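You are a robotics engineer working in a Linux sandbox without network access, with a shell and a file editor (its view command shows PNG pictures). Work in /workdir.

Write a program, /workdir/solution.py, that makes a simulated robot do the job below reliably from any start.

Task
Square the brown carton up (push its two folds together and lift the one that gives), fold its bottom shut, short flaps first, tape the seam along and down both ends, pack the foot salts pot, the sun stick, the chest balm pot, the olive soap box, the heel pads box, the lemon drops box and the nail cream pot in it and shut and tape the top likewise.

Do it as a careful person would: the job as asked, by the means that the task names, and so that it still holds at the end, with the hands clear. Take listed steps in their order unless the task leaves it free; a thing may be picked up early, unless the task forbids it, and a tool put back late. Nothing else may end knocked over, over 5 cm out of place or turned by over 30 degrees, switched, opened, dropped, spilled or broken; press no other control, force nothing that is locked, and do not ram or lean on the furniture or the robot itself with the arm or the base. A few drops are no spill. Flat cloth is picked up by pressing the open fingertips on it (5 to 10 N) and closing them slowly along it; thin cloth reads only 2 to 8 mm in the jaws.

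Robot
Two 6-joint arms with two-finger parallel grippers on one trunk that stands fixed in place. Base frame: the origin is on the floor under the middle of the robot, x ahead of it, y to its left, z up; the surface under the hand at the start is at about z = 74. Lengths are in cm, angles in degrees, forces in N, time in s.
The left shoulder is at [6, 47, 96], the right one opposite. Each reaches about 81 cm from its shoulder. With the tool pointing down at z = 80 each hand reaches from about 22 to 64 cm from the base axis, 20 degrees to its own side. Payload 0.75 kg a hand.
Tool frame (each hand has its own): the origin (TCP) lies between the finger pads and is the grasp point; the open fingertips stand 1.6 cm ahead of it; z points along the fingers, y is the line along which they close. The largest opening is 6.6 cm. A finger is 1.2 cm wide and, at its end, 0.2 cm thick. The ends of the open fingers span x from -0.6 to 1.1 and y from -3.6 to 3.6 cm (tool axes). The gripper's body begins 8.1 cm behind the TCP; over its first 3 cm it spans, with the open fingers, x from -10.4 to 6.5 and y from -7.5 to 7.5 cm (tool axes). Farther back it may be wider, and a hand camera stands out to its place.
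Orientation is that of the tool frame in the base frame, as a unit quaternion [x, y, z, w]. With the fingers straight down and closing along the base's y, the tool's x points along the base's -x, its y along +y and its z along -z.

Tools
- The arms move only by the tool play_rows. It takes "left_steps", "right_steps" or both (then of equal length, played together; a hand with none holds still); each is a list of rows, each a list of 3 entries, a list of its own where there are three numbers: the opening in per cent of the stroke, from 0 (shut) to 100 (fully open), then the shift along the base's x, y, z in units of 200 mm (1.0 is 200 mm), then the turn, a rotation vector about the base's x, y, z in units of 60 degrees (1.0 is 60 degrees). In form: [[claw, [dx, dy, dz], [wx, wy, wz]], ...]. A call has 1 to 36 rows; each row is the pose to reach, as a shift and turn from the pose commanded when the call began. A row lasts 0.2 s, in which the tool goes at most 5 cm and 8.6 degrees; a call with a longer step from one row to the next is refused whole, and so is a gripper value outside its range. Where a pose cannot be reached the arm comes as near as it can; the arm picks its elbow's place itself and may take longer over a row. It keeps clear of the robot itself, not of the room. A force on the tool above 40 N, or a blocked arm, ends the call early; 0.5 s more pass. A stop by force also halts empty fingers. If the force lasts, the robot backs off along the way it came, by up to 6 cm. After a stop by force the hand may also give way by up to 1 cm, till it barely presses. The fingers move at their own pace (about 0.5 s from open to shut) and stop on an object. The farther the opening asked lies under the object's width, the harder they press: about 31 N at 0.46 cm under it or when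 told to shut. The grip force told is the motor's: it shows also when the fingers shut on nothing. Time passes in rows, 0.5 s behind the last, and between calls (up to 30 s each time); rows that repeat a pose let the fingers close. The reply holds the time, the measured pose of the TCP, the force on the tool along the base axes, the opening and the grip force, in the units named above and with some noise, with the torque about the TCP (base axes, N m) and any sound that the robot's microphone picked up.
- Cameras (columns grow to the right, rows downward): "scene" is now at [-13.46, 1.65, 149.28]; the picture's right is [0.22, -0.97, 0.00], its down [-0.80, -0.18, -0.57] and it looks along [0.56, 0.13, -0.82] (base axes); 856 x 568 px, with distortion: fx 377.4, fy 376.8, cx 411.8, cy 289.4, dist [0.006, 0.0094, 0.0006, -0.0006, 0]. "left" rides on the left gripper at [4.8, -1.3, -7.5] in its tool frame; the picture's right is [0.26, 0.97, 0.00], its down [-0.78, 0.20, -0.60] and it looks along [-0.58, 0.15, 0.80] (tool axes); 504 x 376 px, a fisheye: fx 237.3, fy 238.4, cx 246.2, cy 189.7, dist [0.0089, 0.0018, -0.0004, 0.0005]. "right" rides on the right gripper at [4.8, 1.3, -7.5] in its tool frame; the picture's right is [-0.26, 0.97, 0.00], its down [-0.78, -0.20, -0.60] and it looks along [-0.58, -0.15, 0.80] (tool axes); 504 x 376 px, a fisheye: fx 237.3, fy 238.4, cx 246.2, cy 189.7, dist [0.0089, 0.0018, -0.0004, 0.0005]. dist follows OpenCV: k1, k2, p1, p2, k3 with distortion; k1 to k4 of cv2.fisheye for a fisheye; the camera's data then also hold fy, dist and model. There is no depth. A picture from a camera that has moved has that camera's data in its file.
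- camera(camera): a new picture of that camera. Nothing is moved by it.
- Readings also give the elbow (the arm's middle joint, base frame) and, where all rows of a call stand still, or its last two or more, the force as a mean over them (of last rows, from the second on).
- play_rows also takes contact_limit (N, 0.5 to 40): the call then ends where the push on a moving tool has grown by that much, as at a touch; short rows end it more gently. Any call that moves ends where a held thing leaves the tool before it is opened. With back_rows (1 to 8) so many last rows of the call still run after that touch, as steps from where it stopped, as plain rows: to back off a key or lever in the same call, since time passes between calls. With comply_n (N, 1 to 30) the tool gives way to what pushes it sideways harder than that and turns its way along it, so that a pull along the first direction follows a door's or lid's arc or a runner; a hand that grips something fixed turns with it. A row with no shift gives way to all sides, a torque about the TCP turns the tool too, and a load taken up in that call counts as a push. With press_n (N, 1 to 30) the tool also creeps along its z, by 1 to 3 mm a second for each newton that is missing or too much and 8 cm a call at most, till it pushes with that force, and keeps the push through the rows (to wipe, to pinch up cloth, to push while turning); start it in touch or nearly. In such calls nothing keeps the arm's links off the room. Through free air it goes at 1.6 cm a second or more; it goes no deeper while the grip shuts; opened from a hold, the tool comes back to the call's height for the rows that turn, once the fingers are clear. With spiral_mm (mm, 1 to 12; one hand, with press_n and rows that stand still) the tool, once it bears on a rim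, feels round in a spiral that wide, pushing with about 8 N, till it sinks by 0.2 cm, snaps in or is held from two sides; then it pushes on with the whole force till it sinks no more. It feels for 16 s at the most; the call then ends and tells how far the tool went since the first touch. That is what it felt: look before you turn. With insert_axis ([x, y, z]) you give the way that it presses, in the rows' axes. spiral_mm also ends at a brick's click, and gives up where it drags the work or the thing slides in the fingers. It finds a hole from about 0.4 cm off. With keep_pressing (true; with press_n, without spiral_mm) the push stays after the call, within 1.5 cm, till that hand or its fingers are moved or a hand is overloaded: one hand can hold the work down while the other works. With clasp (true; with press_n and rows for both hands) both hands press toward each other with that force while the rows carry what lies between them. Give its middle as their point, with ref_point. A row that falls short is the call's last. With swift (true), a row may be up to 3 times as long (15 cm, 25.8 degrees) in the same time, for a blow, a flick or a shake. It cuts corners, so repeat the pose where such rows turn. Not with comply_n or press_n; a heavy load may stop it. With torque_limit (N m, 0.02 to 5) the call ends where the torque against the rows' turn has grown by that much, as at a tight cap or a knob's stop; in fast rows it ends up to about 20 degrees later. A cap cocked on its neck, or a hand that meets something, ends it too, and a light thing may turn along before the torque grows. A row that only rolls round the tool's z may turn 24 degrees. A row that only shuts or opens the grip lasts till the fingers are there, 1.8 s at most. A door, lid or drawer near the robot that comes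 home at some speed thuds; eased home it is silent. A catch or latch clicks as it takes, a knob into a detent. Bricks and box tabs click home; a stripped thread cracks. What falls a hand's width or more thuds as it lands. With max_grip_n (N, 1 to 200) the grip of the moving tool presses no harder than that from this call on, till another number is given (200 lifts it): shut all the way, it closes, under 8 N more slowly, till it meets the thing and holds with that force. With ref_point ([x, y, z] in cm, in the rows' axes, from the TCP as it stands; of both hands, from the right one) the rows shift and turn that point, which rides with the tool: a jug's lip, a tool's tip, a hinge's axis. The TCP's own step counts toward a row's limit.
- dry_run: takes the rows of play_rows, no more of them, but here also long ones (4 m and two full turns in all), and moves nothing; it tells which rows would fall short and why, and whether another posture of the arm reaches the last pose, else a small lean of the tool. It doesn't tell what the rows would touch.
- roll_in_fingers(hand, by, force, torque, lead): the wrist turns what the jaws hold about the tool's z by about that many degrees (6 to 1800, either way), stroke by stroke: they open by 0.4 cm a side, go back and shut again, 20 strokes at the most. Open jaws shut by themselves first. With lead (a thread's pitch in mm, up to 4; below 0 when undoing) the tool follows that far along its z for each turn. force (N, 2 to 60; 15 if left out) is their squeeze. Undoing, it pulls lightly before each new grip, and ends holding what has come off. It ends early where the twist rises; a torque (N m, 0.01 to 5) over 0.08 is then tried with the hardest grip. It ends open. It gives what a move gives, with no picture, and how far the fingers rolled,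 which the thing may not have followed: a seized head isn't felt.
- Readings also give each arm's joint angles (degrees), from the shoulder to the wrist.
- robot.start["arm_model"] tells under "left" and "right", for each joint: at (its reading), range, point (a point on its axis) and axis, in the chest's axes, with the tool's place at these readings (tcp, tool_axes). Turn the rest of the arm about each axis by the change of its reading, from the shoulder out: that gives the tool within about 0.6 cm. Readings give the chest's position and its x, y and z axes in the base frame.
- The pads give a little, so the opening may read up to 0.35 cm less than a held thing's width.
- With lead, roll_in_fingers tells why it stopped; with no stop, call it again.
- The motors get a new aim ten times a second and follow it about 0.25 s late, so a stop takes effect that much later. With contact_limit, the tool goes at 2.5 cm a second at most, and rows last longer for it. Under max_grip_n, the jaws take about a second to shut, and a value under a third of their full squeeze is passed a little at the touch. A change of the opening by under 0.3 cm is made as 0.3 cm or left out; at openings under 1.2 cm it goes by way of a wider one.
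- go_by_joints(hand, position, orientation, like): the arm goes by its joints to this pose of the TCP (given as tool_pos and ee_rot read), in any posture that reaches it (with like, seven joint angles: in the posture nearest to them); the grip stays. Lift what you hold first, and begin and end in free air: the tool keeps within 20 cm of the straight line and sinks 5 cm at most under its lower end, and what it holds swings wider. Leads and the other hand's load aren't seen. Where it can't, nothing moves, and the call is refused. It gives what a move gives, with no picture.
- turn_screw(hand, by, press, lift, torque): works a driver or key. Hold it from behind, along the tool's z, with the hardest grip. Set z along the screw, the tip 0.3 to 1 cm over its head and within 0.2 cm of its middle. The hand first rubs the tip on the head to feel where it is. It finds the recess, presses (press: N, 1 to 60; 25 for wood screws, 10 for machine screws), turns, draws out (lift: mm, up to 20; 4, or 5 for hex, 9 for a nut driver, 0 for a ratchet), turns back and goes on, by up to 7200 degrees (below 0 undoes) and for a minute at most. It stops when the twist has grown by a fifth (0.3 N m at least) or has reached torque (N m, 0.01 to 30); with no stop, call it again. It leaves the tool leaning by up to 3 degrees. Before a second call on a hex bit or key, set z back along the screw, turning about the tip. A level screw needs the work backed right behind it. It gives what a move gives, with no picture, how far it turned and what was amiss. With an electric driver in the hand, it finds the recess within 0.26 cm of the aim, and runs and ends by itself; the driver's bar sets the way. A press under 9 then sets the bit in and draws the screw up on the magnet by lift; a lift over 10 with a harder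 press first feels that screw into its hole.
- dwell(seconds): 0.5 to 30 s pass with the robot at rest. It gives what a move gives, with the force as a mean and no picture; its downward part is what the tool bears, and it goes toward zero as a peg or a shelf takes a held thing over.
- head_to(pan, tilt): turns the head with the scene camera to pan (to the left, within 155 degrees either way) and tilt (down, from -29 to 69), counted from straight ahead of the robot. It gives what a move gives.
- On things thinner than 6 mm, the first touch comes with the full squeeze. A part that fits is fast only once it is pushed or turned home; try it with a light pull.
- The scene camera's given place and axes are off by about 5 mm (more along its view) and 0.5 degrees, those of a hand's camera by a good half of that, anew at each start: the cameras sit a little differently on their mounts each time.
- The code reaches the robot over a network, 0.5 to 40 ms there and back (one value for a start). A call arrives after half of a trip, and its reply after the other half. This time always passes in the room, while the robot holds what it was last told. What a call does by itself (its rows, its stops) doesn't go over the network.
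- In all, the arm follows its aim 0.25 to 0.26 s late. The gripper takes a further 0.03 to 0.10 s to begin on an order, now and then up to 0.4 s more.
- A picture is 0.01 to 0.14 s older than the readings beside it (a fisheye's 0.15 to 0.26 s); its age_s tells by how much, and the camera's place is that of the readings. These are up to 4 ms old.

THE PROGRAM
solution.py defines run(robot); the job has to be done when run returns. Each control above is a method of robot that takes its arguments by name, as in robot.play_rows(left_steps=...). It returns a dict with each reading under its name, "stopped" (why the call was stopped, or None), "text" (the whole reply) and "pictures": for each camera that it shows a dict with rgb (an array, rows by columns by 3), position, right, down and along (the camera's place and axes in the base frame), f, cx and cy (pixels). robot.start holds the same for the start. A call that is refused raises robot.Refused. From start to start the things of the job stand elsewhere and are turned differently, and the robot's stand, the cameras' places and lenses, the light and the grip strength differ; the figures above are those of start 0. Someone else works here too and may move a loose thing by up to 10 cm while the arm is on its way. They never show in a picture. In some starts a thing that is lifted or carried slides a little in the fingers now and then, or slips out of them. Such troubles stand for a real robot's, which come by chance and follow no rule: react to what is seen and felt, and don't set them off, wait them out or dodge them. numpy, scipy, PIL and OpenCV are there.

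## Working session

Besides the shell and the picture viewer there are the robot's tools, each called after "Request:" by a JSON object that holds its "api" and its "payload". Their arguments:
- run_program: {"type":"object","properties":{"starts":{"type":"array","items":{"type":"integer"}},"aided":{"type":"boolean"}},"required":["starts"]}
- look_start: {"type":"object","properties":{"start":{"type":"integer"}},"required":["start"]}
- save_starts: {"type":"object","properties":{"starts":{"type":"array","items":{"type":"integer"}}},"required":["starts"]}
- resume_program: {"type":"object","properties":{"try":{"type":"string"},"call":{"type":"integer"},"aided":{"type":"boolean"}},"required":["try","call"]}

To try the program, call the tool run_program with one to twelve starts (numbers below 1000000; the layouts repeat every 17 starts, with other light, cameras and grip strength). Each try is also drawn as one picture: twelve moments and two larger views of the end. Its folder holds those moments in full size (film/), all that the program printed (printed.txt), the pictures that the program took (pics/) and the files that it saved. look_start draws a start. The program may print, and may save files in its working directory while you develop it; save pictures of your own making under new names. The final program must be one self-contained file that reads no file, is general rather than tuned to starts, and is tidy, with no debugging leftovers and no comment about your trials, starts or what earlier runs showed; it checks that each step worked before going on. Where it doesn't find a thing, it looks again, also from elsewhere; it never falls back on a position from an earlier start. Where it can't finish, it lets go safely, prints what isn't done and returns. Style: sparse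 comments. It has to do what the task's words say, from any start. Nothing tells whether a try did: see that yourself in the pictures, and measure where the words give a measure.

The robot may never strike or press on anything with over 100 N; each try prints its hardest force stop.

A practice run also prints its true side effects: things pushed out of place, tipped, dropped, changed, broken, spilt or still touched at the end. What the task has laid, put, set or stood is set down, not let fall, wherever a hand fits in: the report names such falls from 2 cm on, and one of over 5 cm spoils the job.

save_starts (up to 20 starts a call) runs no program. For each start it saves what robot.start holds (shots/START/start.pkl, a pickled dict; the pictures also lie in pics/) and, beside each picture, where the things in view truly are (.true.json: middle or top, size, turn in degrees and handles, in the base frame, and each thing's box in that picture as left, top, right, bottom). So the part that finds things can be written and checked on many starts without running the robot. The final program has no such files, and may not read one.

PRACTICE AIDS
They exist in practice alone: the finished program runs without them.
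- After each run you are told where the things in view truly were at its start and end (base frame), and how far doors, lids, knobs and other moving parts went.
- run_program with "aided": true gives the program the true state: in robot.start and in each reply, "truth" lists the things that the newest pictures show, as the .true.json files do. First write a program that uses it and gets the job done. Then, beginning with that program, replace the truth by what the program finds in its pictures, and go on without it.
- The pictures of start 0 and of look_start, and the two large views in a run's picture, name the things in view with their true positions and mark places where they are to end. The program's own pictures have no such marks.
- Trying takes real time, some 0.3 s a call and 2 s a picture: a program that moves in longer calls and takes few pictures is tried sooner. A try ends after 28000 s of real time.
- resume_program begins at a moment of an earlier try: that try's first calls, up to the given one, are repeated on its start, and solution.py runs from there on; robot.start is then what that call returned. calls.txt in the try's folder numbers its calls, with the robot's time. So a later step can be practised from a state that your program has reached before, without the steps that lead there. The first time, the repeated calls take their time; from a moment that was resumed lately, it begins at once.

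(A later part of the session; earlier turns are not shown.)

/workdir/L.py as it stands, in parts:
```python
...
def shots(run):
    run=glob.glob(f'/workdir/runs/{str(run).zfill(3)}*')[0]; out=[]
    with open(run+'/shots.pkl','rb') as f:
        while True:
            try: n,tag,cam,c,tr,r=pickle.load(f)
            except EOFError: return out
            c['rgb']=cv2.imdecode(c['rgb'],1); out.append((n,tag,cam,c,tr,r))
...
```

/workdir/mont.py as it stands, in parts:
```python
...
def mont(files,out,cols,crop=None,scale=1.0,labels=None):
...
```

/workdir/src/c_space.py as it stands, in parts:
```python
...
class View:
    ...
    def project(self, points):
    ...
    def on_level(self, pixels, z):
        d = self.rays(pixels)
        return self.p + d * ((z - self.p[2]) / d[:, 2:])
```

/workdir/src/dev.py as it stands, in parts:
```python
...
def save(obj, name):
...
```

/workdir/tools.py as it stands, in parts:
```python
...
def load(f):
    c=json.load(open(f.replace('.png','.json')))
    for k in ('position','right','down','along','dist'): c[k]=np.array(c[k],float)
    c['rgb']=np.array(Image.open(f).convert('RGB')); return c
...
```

```bash
cd /workdir && cat runs/062_start8/printed.txt; python -c "
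from L import *
import glob
def shots2(run):
    out=[]
    with open(run+'/shots.pkl','rb') as f:
        while True:
            try: n,tag,cam,c,tr,r=pickle.load(f)
            except EOFError: return out
            c['rgb']=cv2.imdecode(c['rgb'],1); out.append((n,tag,cam,c,tr,r))
S=shots2('runs/062_start3')
print(len(S))
mont([Image.fromarray(s[3]['rgb']).resize((378,282)) for s in S[1:21]],'v/a.png',5,labels=[f'{s[0]} {s[1]}' for s in S[1:21]])
Image.fromarray(S[0][3]['rgb']).resize((1712,1136),Image.LANCZOS).save('v/b.png')
for t in S[0][4]: print(t)
"; cat mont.py; cat tools.py; cat lib0.py
```

```text
left [ 10.  -16.9 133.3 -93.  -55.6  68.5] [  9.82 -17.87 133.05 -93.3  -56.03  69.2 ]
STOP 70 stopped in row 10 (left hand): the arm was blocked (upper arm on something outsi
STOP 73 stopped in row 1 (left hand): the force on the tool passed its limit at 40 N (th
right [ 10.1 -17.9 133.2 -93.2 -55.5  68.9] [  9.82 -17.87 133.05 -93.3  -56.03  69.2 ]
45
{'name': 'foot salts pot', 'centre': [63.8, 16.5, 77.7], 'size': [4.6, 4.6, 7.5], 'yaw': -75.0, 'tilt': 0, 'foot_top_z': [74.0, 81.5]}
{'name': 'brown carton inside', 'top': [36.1, 1.3, 82.7], 'size': [20.8, 13.8], 'yaw': -88.0}
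{'name': 'sun stick', 'centre': [45.9, -31.3, 78.8], 'size': [3.6, 3.6, 7.8], 'yaw': -70.0, 'tilt': 0, 'foot_top_z': [74.9, 82.7]}
{'name': 'chest balm pot', 'centre': [45.6, 22.1, 77.0], 'size': [5.0, 5.0, 4.2], 'yaw': -33.0, 'tilt': 0, 'foot_top_z': [74.9, 79.1]}
{'name': 'olive soap box', 'centre': [37.2, 29.0, 78.6], 'size': [5.0, 3.0, 7.5], 'yaw': -160.0, 'tilt': 0, 'foot_top_z': [74.9, 82.4]}
{'name': 'heel pads box', 'centre': [58.2, -21.8, 78.4], 'size': [5.0, 2.8, 7.0], 'yaw': 118.0, 'tilt': 0, 'foot_top_z': [74.9, 81.9]}
{'name': 'lemon drops box', 'centre': [31.8, -27.7, 77.9], 'size': [4.5, 3.2, 6.0], 'yaw': 34.0, 'tilt': 0, 'foot_top_z': [74.9, 80.9]}
{'name': 'nail cream pot', 'centre': [31.4, 22.3, 77.4], 'size': [4.2, 4.2, 5.0], 'yaw': 12.0, 'tilt': 0, 'foot_top_z': [74.9, 79.9]}
{'name': 'red tape gun', 'centre': [43.4, -45.0, 77.8], 'size': [30.7, 12.5, 5.8], 'yaw': 2.0, 'tilt': 0, 'foot_top_z': [74.9, 80.7], 'handles': [[34.2, -47.0, 77.8]]}
{'name': 'brown carton back bottom flap', 'centre': [32.2, -13.8, 76.0], 'handles': [[29.3, -17.5, 76.0]], 'moves': 'turns', 'axis': [0.03, -1.0, 0.0], 'pivot': [36.0, -13.7, 76.0], 'now': 0.0, 'shut_open': [90.0, 0.0]}
{'name': 'brown carton back wall', 'centre': [41.1, -13.5, 76.0], 'moves': 'turns', 'axis': [-1.0, -0.03, 0.0], 'pivot': [41.4, -24.5, 75.8], 'now': 178.0, 'shut_open': [90.0, 0.0]}
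import sys
from PIL import Image, ImageDraw
def mont(files,out,cols,crop=None,scale=1.0,labels=None):
    ims=[]
    for i,f in enumerate(files):
        im=Image.open(f).convert('RGB') if isinstance(f,str) else f
        if crop: im=im.crop(crop)
        if scale!=1: im=im.resize((int(im.width*scale),int(im.height*scale)),Image.LANCZOS)
        d=ImageDraw.Draw(im); d.text((3,3),str(labels[i] if labels else (f if isinstance(f,str) else i))[-40:],fill=(255,255,0))
        ims.append(im)
    w=max(i.width for i in ims);h=max(i.height for i in ims)
    rows=(len(ims)+cols-1)//cols
    M=Image.new('RGB',(w*cols,h*rows))
    for i,im in enumerate(ims): M.paste(im,((i%cols)*w,(i//cols)*h))
    M.save(out)
from lib0 import *
from mont import *
import json,glob
def load(f):
    c=json.load(open(f.replace('.png','.json')))
    for k in ('position','right','down','along','dist'): c[k]=np.array(c[k],float)
    c['rgb']=np.array(Image.open(f).convert('RGB')); return c
def ortho(c,x0,x1,y0,y1,z,ppc=10):
    xs=x1-np.arange(int((x1-x0)*ppc))/ppc; ys=y1-np.arange(int((y1-y0)*ppc))/ppc
    X,Y=np.meshgrid(xs,ys,indexing='ij')
    uv=project(c,np.stack([X.ravel(),Y.ravel(),np.full(X.size,z)],1)).astype(np.float32).reshape(*X.shape,2)
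    return cv2.remap(c['rgb'],uv[...,0],uv[...,1],cv2.INTER_CUBIC)
def upright(c,target=None,f=450,w=640,h=480):
    a=c['along'] if target is None else unit(np.array(target)-c['position'])
    r=np.cross(a,[0,0,1]); r=unit(r) if np.linalg.norm(r)>.15 else A(0,-1,0); r=unit(r-a*(r@a)); d=np.cross(a,r)
    U,V=np.meshgrid(np.arange(w)-w/2,np.arange(h)-h/2)
    P=c['position']+(U[...,None]*r+V[...,None]*d+f*a).reshape(-1,3)
    uv=project(c,P).astype(np.float32).reshape(h,w,2)
    return Image.fromarray(cv2.remap(c['rgb'],uv[...,0],uv[...,1],cv2.INTER_CUBIC))
def lastrun(): return sorted(glob.glob('runs/*'))[-1]
def readlog(run):
    out=[]
    with open(run+'/log.pkl','rb') as f:
        while True:
            try: out.append(pickle.load(f))
            except EOFError: return out
import numpy as np, cv2, math, pickle
from scipy.spatial.transform import Rotation as Rot
np.set_printoptions(precision=2, suppress=True, linewidth=160)
A = lambda *a: np.array(a, float)
def unit(v):
    v = np.asarray(v, float); return v / np.linalg.norm(v)
def frame(z, y):
    z = unit(z); y = np.asarray(y, float); y = unit(y - z * (y @ z))
    return np.column_stack([np.cross(y, z), y, z])
def rot(axis, deg):
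    return Rot.from_rotvec(unit(axis) * math.radians(deg)).as_matrix()
DOWN = frame([0, 0, -1], [0, 1, 0])
class Bot:
    def __init__(s, robot):
        s.r = robot; s.last = robot.start
        s.cmd = {h: s.pose(h) for h in ('left', 'right')}
        s.grip = {h: min(100, s.last[h + '_opening'] / 6.59 * 100) for h in ('left', 'right')}
        if RESUME: s.cmd = {h: (np.array(p), np.array(R)) for h, (p, R) in RESUME[0].items()}; s.grip = RESUME[1]
    def pose(s, h):
        return np.array(s.last[h + '_tool_pos']), Rot.from_quat(s.last[h + '_ee_rot']).as_matrix()
    def path(s, h, way, v, w):
        p, R = s.cmd[h]; g = s.grip[h]; out = []
        for q, Q, gg in way:
            q = p if q is None else np.asarray(q, float); Q = R if Q is None else Q; gg = g if gg is None else gg
            rv = Rot.from_matrix(Q @ R.T).as_rotvec()
            n = max(1, math.ceil(np.linalg.norm(q - p) / v - 1e-6), math.ceil(math.degrees(np.linalg.norm(rv)) / w - 1e-6))
            for i in range(1, n + 1):
                out.append((p + (q - p) * i / n, Rot.from_rotvec(rv * i / n).as_matrix() @ R, gg))
            p, R, g = q, Q, gg
        return out
    def go(s, left=None, right=None, v=3.0, w=8.0, hold=0, **kw):
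        P = {h: s.path(h, way, v, w) for h, way in (('left', left), ('right', right)) if way}
        n = max(len(x) for x in P.values()) + hold
        for h in P: P[h] += [P[h][-1]] * (n - len(P[h]))
        for k in range(0, n, 36):
            args = {}
            for h in P:
                p0, R0 = s.cmd[h]
                args[h + '_steps'] = [[float(g), ((p - p0) / 20).tolist(), (Rot.from_matrix(R @ R0.T).as_rotvec() / math.radians(60)).tolist()] for p, R, g in P[h][k:k + 36]]
            s.last = s.r.play_rows(**args, **kw)
            for h in P:
                p, R, g = P[h][k:k + 36][-1]
                s.cmd[h] = (p, R); s.grip[h] = g
            if s.last['stopped']:
                print('STOP', s.last['stopped'][:90])
                for h in SIDE: s.cmd[h] = s.pose(h)
            with open('log.pkl', 'ab') as f: pickle.dump((dict(s.cmd), {k: v for k, v in s.last.items() if k not in ('pictures', 'text')}, dict(s.grip)), f)
            if s.last['stopped']: break
        return s.last
    def pic(s, c):
        s.last = {**s.last, **s.r.camera(camera=c)}
        return s.last['pictures'][c]
SIDE = {'left': 1, 'right': -1}
def Ry(a): return rot([0, 1, 0], a)
def Rz(a): return rot([0, 0, 1], a)
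def Rx(a): return rot([1, 0, 0], a)
def ik(h, p, R, flip=False):
    w = np.asarray(p, float) - 20 * R[:, 2] - A(6, 47 * SIDE[h], 96)
    q0 = math.degrees(math.atan2(w[1], w[0])); r = math.hypot(w[0], w[1]); d = np.linalg.norm(w)
    L1, L2 = 30.585, 30.0
    c = (d * d - L1 * L1 - L2 * L2) / (2 * L1 * L2)
    if c > 1: return None
    e = math.acos(max(-1, c))
    a = math.atan2(r, w[2]) - math.atan2(L2 * math.sin(e), L1 + L2 * math.cos(e))
    q1 = math.degrees(a) - 11.22; q2 = math.degrees(e) + 11.22
    M = (Rz(q0) @ Ry(q1 + q2)).T @ R
    q4 = math.degrees(math.acos(np.clip(M[2, 2], -1, 1)))
    q3 = math.degrees(math.atan2(M[1, 2], M[0, 2])); q5 = math.degrees(math.atan2(M[2, 1], -M[2, 0]))
    if flip: q3, q4, q5 = (q3 + 360) % 360 - 180, -q4, (q5 + 360) % 360 - 180
    k = -SIDE[h]
    return A(k * q0, q1, q2, k * q3, q4, k * q5)
LO = A(-175, -104, 2, -175, -105, -175); HI = A(175, 70, 178, 175, 126, 175)
def margin(q):
    return -99 if q is None else min((q - LO).min(), (HI - q).min(), q[2] - 14)
def camframe(h):
    k = SIDE[h]
    return A(4.8, -1.3 * k, -7.5), np.column_stack([unit([.26 * k, .97, 0]), unit([-.78, .2 * k, -.6]), unit([-.58, .15 * k, .8])])
def project(c, P):
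    P = np.atleast_2d(np.asarray(P, float)) - c['position']
    x, y, z = P @ c['right'], P @ c['down'], P @ c['along']
    k = c['dist']
    if c['model'] == 'fisheye':
        r = np.hypot(x, y) + 1e-9; t = np.arctan2(r, z); t2 = t * t
        s = t * (1 + t2 * (k[0] + t2 * (k[1] + t2 * (k[2] + t2 * k[3])))) / r
        u, v = x * s, y * s
    else:
        x, y = x / z, y / z; r2 = x * x + y * y
        s = 1 + r2 * (k[0] + r2 * (k[1] + r2 * k[4]))
        u = x * s + 2 * k[2] * x * y + k[3] * (r2 + 2 * x * x); v = y * s + k[2] * (r2 + 2 * y * y) + 2 * k[3] * x * y
    return np.stack([c['f'] * u + c['cx'], c['fy'] * v + c['cy']], -1)
def rays(c, uv):
    uv = np.atleast_2d(np.asarray(uv, float)).reshape(-1, 1, 2)
    K = np.array([[c['f'], 0, c['cx']], [0, c['fy'], c['cy']], [0, 0, 1]])
    if c['model'] == 'fisheye': n = cv2.fisheye.undistortPoints(uv, K, np.asarray(c['dist'], float))[:, 0]
    else: n = cv2.undistortPoints(uv, K, np.asarray(c['dist'], float))[:, 0]
    d = n[:, :1] * c['right'] + n[:, 1:] * c['down'] + c['along']
    return d / np.linalg.norm(d, axis=1, keepdims=True)
def on_z(c, uv, z):
    d = rays(c, uv)
    return c['position'] + d * ((z - c['position'][2]) / d[:, 2:3])
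def truth(b):
    return {t['name'].replace('brown carton ', ''): t for t in b.last.get('truth', [])}
def ang(b):
    T = truth(b)
    for n in ('left wall', 'right wall'):
        if n in T: return T[n]['now']
    return 180 - T['back wall']['now'] if 'back wall' in T else -1
def fm(v, n=1): return '(' + ','.join(f'{x:.{n}f}' for x in v) + ')'
def say(b, tag='', hs=('left', 'right')):
    L = b.last; s = f"[{tag}] t{L['time_s']}"
    for h in hs:
        s += f" {h[0]}:d{fm(b.pose(h)[0]-b.cmd[h][0])} F{fm(L[h+'_ft_force'],0)} o{L[h+'_opening']:.1f}"
    T = truth(b)
    s += f' | a={ang(b):.0f} ' + ' '.join(f"{''.join(w[0] for w in n.split()[:2])}={t['now']:.0f}" for n, t in sorted(T.items()) if 'flap' in n and abs(t['now']) > 1.5)
    if 'brown carton' in T: t = T['brown carton']; s += f" C{t['centre']} y{t['yaw']} t{t['tilt']}"
    for k in L:
        if 'sound' in k or 'hear' in k: s += f' {k}:{L[k]}'
    print(s)
def fk(h, q):
    k = -SIDE[h]
    R0 = Rz(k * q[0]); R1 = R0 @ Ry(q[1]); R2 = R1 @ Ry(q[2]); R3 = R2 @ Rz(k * q[3]); R4 = R3 @ Ry(q[4]); R5 = R4 @ Rz(k * q[5])
    s = A(6, 47 * SIDE[h], 96); e = s + R1 @ A(5.955, 0, 30); w = e + 30 * R2[:, 2]; p = w + 20 * R5[:, 2]
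    ax = [k * R0[:, 2], R0[:, 1], R0[:, 1], k * R2[:, 2], R3[:, 1], k * R4[:, 2]]
    J = np.array([np.r_[np.cross(a, p - o) / 100, a] for a, o in zip(ax, (s, s, e, w, w, w))]).T
    return p, R5, J, e, w
def tcp(tip,R): return np.array(tip,float)-1.6*R[:,2]
def lookat(h,eye,target,up=(0,0,1)):
    cp,C=camframe(h); a=unit(np.array(target,float)-eye); r=unit(np.cross(a,up)); W=np.column_stack([r,np.cross(a,r),a])
    U,_,Vt=np.linalg.svd(W@C.T); R=U@Vt
    return np.array(eye,float)-R@cp,R
def gunsay(b,tag):
    T=truth(b)
    s=f"[{tag}] t{b.last['time_s']} d{fm(b.pose('right')[0]-b.cmd['right'][0])} F{fm(b.last['right_ft_force'],0)} M{fm(b.last['right_wrist_torque'],2)} o{b.last['right_opening']:.2f} g{b.last['right_grip_force']:.0f}"
    for n,t in T.items():
        if 'tape' in n: s+=' '+str({k:v for k,v in t.items() if k not in('box',)})
    print(s)
def gunframe(t,lean):
    t=unit(t); l=math.radians(lean); z=A(0,0,1)
    u=-(z*math.cos(l)+t*math.sin(l)); v=z*math.sin(l)-t*math.cos(l)
    return np.column_stack([u,v,np.cross(u,v)])
def guntrue(b,sg=1):
    t=truth(b)['red tape gun']; p,R=b.pose('right'); h=A(*t['handles'][0]); d=A(*t['centre'])-h
    v=R[:,1]*sg; u=unit(d-(d@v)*v); G=np.column_stack([u,v,np.cross(u,v)])
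    return h+23.5*u-3.3*v,G
def flaps(b):
    return ' '.join(f"{''.join(w[0] for w in n.split()[:2])}={t['now']:.0f}" for n,t in sorted(truth(b).items()) if 'flap' in n)
def joints(b,h): return np.delete(A(*b.last[h+'_joint angles']),2)
def jway(b,h,*poses,n=24):
    q=ik(h,*b.cmd[h]); q=joints(b,h) if q is None else q; out=[]
    for p,R,g in poses:
        q1=ik(h,p,R); assert margin(q1)>0,(h,p,q1)
        m=max(1,math.ceil(np.abs(q1-q).max()/4))
        out+=[(*fk(h,q+(q1-q)*i/m)[:2],g) for i in range(1,m+1)]; q=q1
    return out
def chk(h,way,tag=''):
    Q=[ik(h,p,R) for p,R,g in way]
    if any(q is None for q in Q): print(tag,h,'UNREACHABLE',[i for i,q in enumerate(Q) if q is None]); return
    Q=np.array(Q); print(tag,h,'min',fm(Q.min(0),0),'max',fm(Q.max(0),0))
Z=A(0,0,1)
def tbox(b):
    T=truth(b); P={k:A(*T[k+' bottom flap']['pivot']) for k in ('left','right','front','back') if k+' bottom flap' in T}
    if 'left' in P and 'right' in P: c=(P['left']+P['right'])/2; n=unit(P['left']-P['right'])
    else:
        c=(P['front']+P['back'])/2; n=unit(np.cross(Z,P['back']-P['front']))
    return A(c[0],c[1],92.2),unit(n*A(1,1,0))
def yawn(yaw): return A(-math.sin(math.radians(yaw)),math.cos(math.radians(yaw)),0)
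def strad(c,n,h,i,up,s,rho,w,far=0,sig=26):
    m=np.cross(n,Z)*(-1 if far else 1); f=-1 if far else 1
    k=SIDE[h]; g=math.radians(sig); p=math.radians(rho)
    z=-k*n*math.cos(g)-Z*math.sin(g); u=-k*n*math.sin(g)+Z*math.cos(g)
    e=-m*math.cos(p)+u*math.sin(p); R=frame(z,k*e*f)
    return (tcp(c+k*(11.2-i)*n-(7.5-s)*m+up*Z+e*(w/2+.1),R),R,min(100,w/.066))
def holdpose(c,n,i,up,w,sig=24):
    g=math.radians(sig); R=frame(-n*math.cos(g)-Z*math.sin(g),-np.cross(n,Z))
    return (tcp(c+(11.2-i)*n+up*Z,R),R,min(100,w/.066))
def edgepinch(c,n,h,far,th,g,i=3.2,r=5.8,sig=20):
    k=SIDE[h]; f=1 if far else -1; m=np.cross(n,Z); t=math.radians(th); s=math.radians(sig)
    a=Z*math.cos(t)-f*m*math.sin(t); z=-k*n*math.cos(s)-a*math.sin(s); R=frame(z,np.cross(z,a))
    return (tcp(c+.4*Z+7.7*f*m+r*a+k*(11.2-i)*n,R),R,g)
def flat(c,n,h,i,q,up,w,sig=24):
    k=SIDE[h]; g=math.radians(sig); m=np.cross(n,Z); R=frame(-k*n*math.cos(g)-Z*math.sin(g),-k*m)
    return (tcp(c+k*(11.2-i)*n+q*m+up*Z,R),R,min(100,w/.066))
def guntrue(b,sg=1):
    t=truth(b)['red tape gun']; p,R=b.pose('right'); h=A(*t['handles'][0]); d=unit(A(*t['centre'])-h)
    w=unit(np.cross(d,R[:,1]*sg)); u=rot(w,-10.2)@d; G=np.column_stack([u,np.cross(w,u),w])
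    return h+23.5*u-3.3*G[:,1],G
def ikn(h,p,R,q0):
    best=None
    for f in (0,1):
        q=ik(h,p,R,f)
        if q is None or margin(q)<=0: continue
        d=np.abs(q-q0).max()+(100 if margin(q)<10 else 0)
        if best is None or d<best[0]: best=(d,q)
    assert best,(h,p,ik(h,p,R))
    return best[1]
def jway(b,h,*poses,step=5):
    q=ikn(h,*b.cmd[h],joints(b,h)); out=[]
    for p,R,g in poses:
        q1=ikn(h,p,R,q); m=max(1,math.ceil(np.abs(q1-q).max()/step))
        out+=[(*fk(h,q+(q1-q)*i/m)[:2],g) for i in range(1,m+1)]; q=q1
    return out
def diag(c,n,s,q,up,az=50,sig=19):
    m=np.cross(n,Z); a=math.radians(az); g=math.radians(sig); d=-n*math.cos(a)-m*math.sin(a)
    R=frame(d*math.cos(g)-Z*math.sin(g),np.cross(d,Z))
    return (tcp(c+s*n+q*m+up*Z,R),R,0)
```

View /workdir/v/a.png

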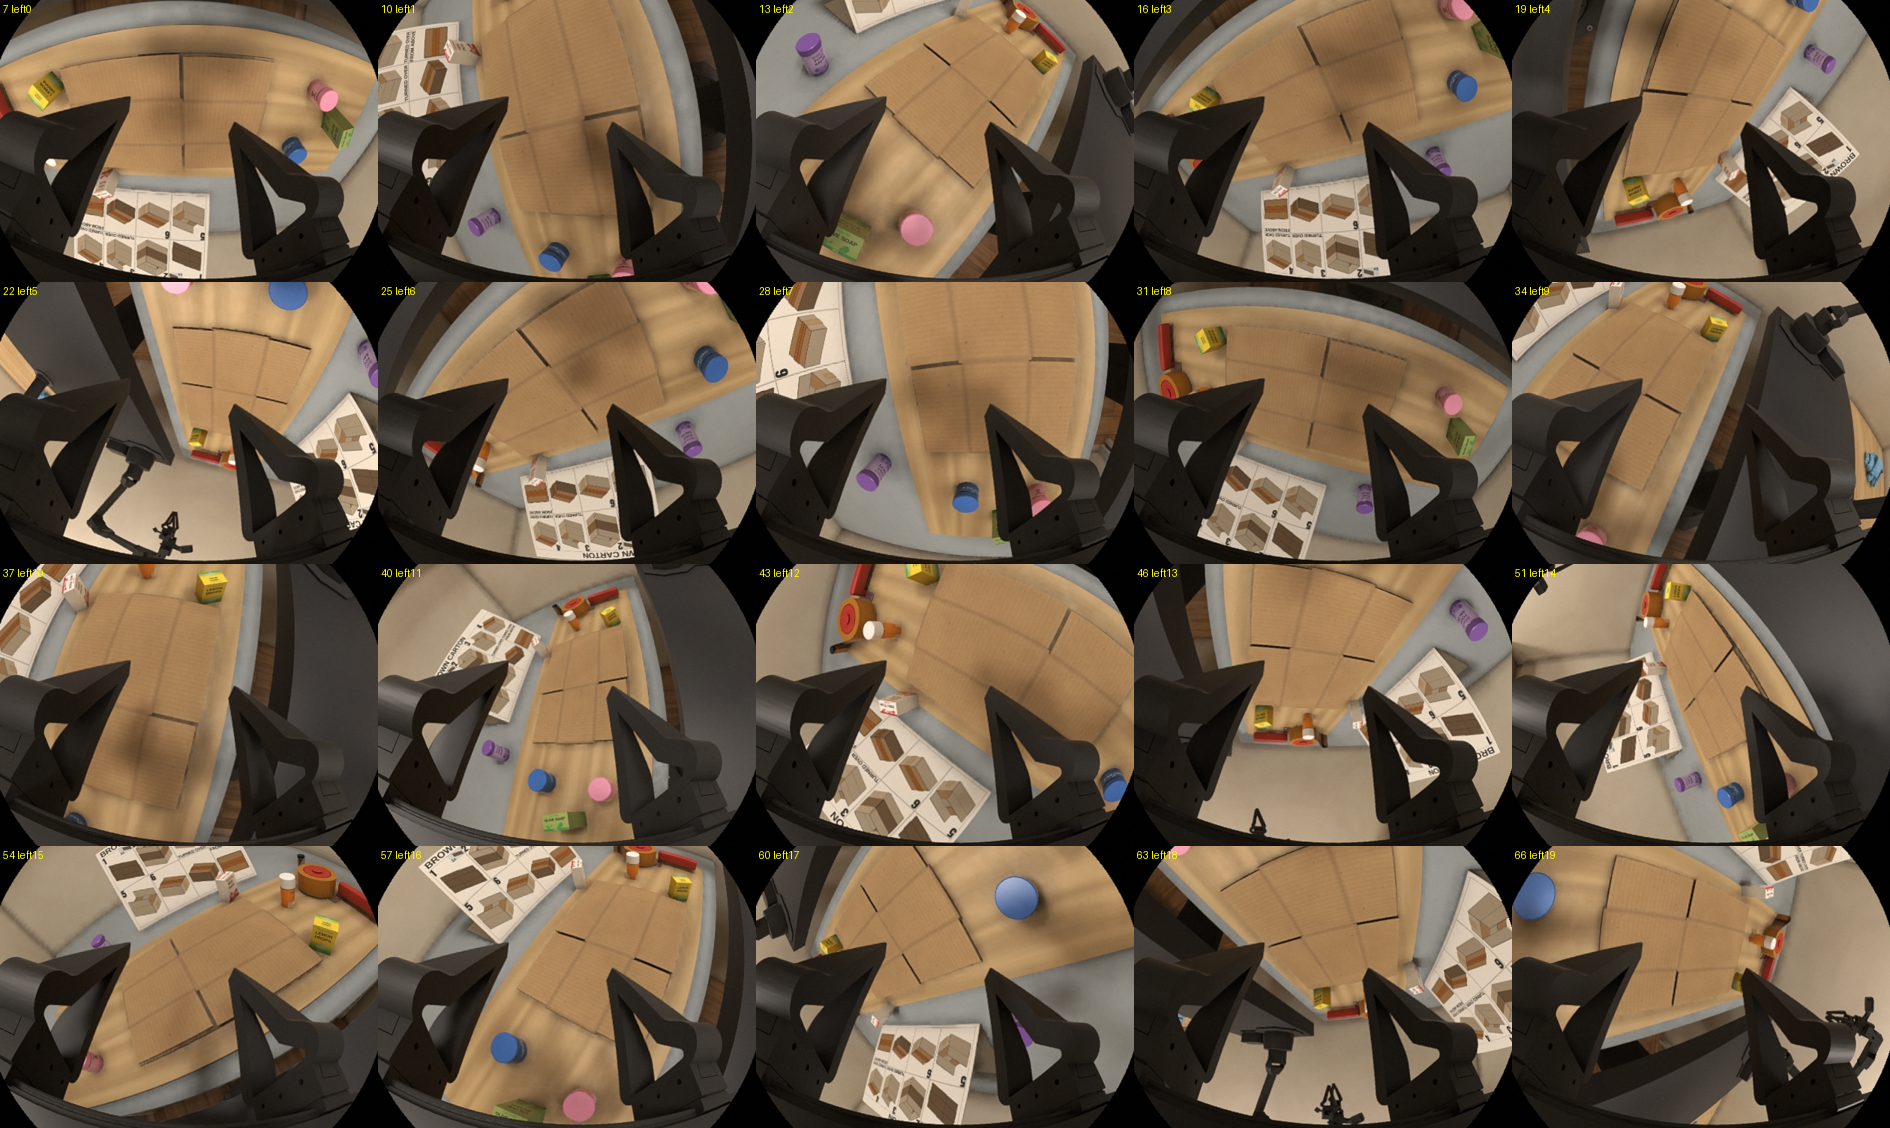

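View /workdir/v/b.png

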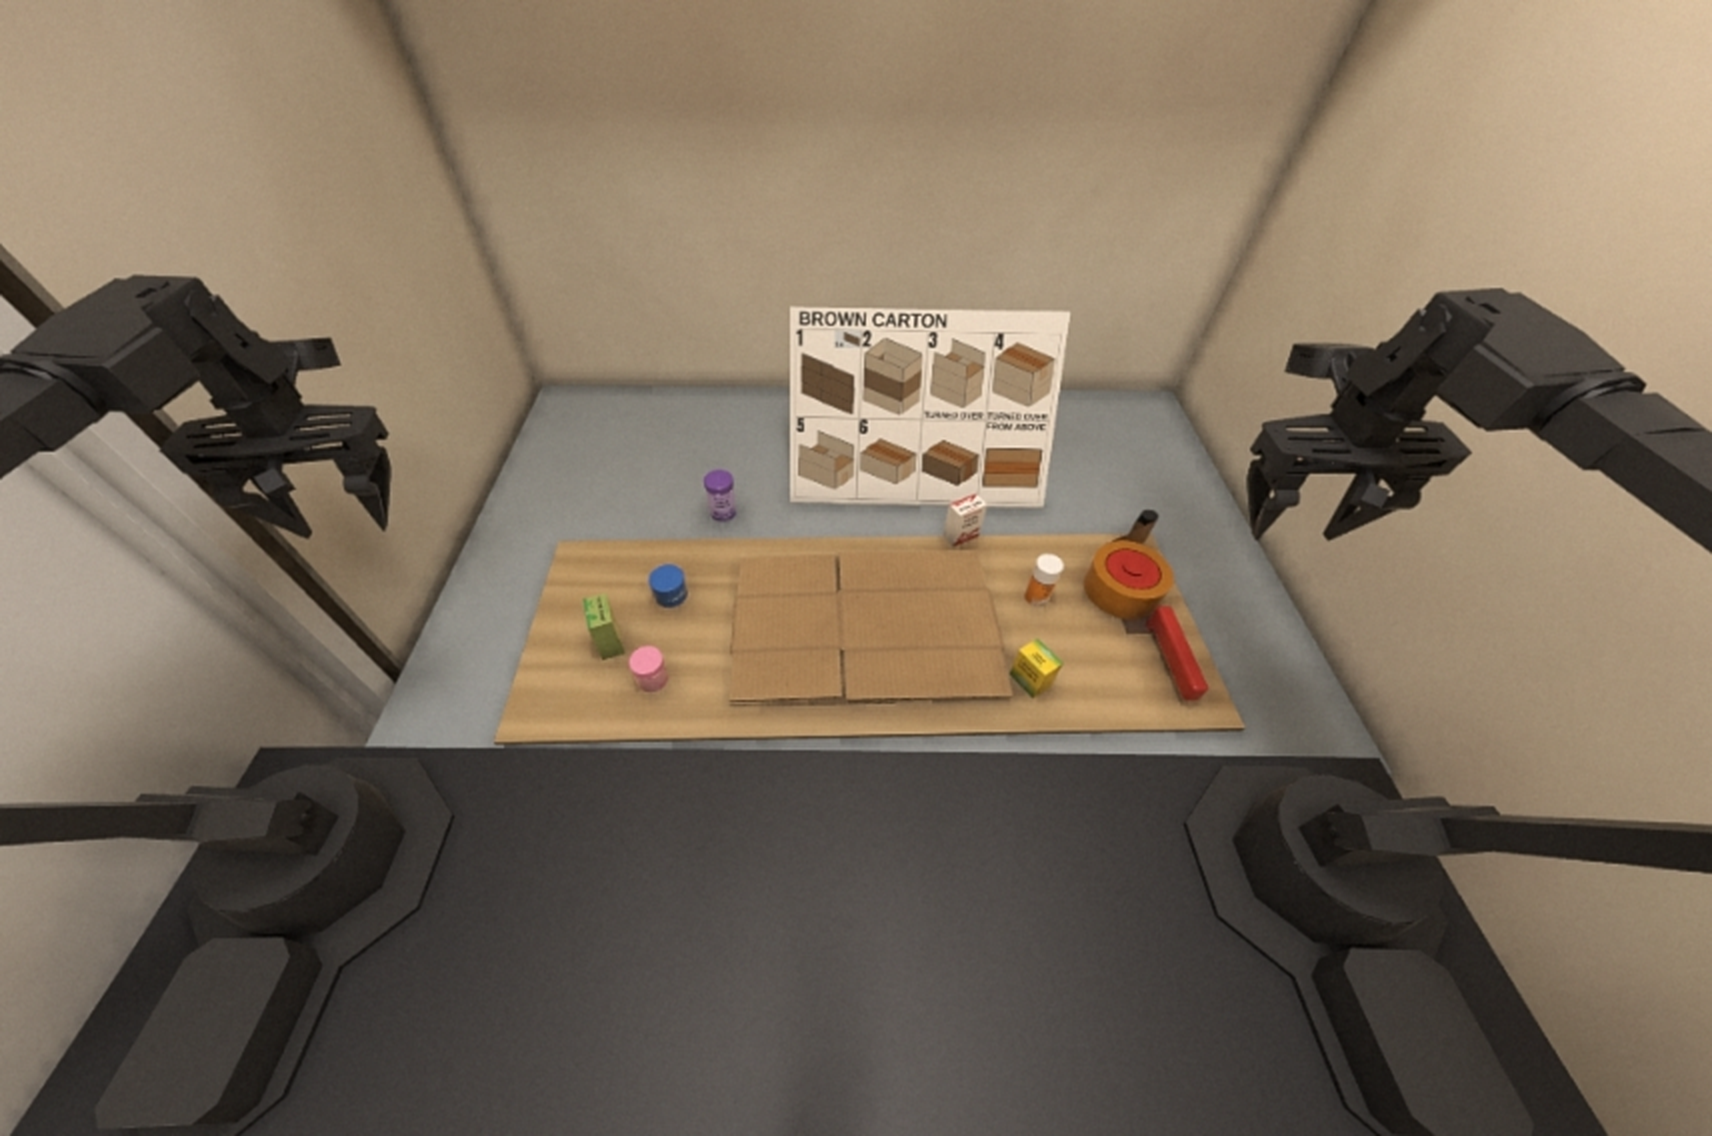

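```bash
cd /workdir && cat >> L.py <<'E'

def shots(run,start=None):
    run=sorted(glob.glob(f'/workdir/runs/{str(run).zfill(3)}_start{"*" if start is None else start}'))[0]; out=[]
    with open(run+'/shots.pkl','rb') as f:
        while True:
            try: n,tag,cam,c,tr,r=pickle.load(f)
            except EOFError: return out
            c['rgb']=cv2.imdecode(c['rgb'],1); out.append((n,tag,cam,c,tr,r))
def ortho(v,x0,x1,y0,y1,z,ppc=10,F=None):
    xs=x1-np.arange(int((x1-x0)*ppc))/ppc; ys=y1-np.arange(int((y1-y0)*ppc))/ppc
    A,B=np.meshgrid(xs,ys,indexing='ij'); P=np.stack([A,B,np.full(A.shape,z)],-1)
    if F is not None: P=F[0]+P@F[1].T
    uv=v.project(P).astype(np.float32)
    return cv2.remap(v.rgb,uv[...,0],uv[...,1],cv2.INTER_CUBIC)
E
python -c "
from L import *
S=shots(62,3); v=View(S[0][3])
print(v.on_level(np.array([(535,388),(1180,390),(367,745),(1380,755)])/2,74))
print(v.on_level(np.array([(558,541),(1160,536),(497,741),(1242,727)])/2,74.9))
print(v.on_level(np.array([(260,747),(1380,758)])/2,83.3))
ims=[]
for st in range(17):
    s=pickle.load(open(f'shots/{st}/start.pkl','rb')); v=View(s['pictures']['scene']); ims.append(Image.fromarray(ortho(v,10,110,-90,90,74,2)))
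mont(ims,'v/a.png',5)
"; sed -n 60,76p runs/062_start8/calls.txt | cut -c1-200; python -c "
from L import *
S=shots(62,8)
for s in S[18:26]: print(s[0],s[1],s[5]['left_elbow'],s[5]['left_joint angles'],s[5]['left_tool_pos'])"
```

```text
[[101.35  58.29  74.  ]
 [100.83 -71.46  74.  ]
 [ 23.94  56.95  74.  ]
 [ 22.83 -68.49  74.  ]]
[[ 58.1   42.05  74.9 ]
 [ 59.33 -53.44  74.9 ]
 [ 23.96  40.56  74.9 ]
 [ 26.01 -52.64  74.9 ]]
[[ 19.3   61.31  83.3 ]
 [ 18.13 -59.91  83.3 ]]
60 93.1 s camera
61 96.1 s play_rows
62 96.9 s play_rows
63 96.9 s camera
64 100.6 s play_rows
65 101.4 s play_rows
66 101.4 s camera
67 104.7 s play_rows
68 105.5 s play_rows
69 105.5 s camera
70 108.3 s play_rows
71 109.0 s play_rows
72 109.0 s camera
73 110.1 s play_rows
74 113.4 s go_by_joints
75 114.1 s play_rows
76 118.1 s play_rows
60 left17 [8.29, 41.1, 125.89] [68.4, 0.7, 0.0, 128.1, 92.5, -25.1, 147.4] [29.91, 9.6, 95.5]
63 left18 [11.21, 37.6, 124.6] [60.9, 9.3, 0.0, 125.9, 29.0, -18.0, 118.7] [32.51, 5.62, 93.68]
66 left19 [9.0, 35.0, 124.0] [76.1, 12.7, 0.0, 99.6, 126.2, -51.7, -0.3] [29.8, 3.33, 99.33]
69 left20 [12.1, 29.4, 120.2] [70.8, 26.3, 0.0, 86.4, 139.9, -39.9, 85.9] [32.39, -3.83, 93.71]
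72 left21 [0.49, 56.31, 124.61] [59.6, -31.9, 0.0, 152.1, 126.9, -23.4, 104.2] [25.94, 25.56, 96.17]
78 right0 [0.49, 47.5, 126.11] [4.8, -21.7, 0.0, 112.5, 0.2, 90.1, 4.9] [30.07, 44.91, 105.71]
81 right1 [0.49, 47.5, 126.11] [4.8, -21.7, 0.0, 112.4, 0.2, 90.1, 4.9] [30.09, 44.91, 105.74]
84 right2 [0.49, 47.5, 126.11] [4.8, -21.7, 0.0, 112.3, 0.2, 90.1, 4.9] [30.11, 44.92, 105.76]
```

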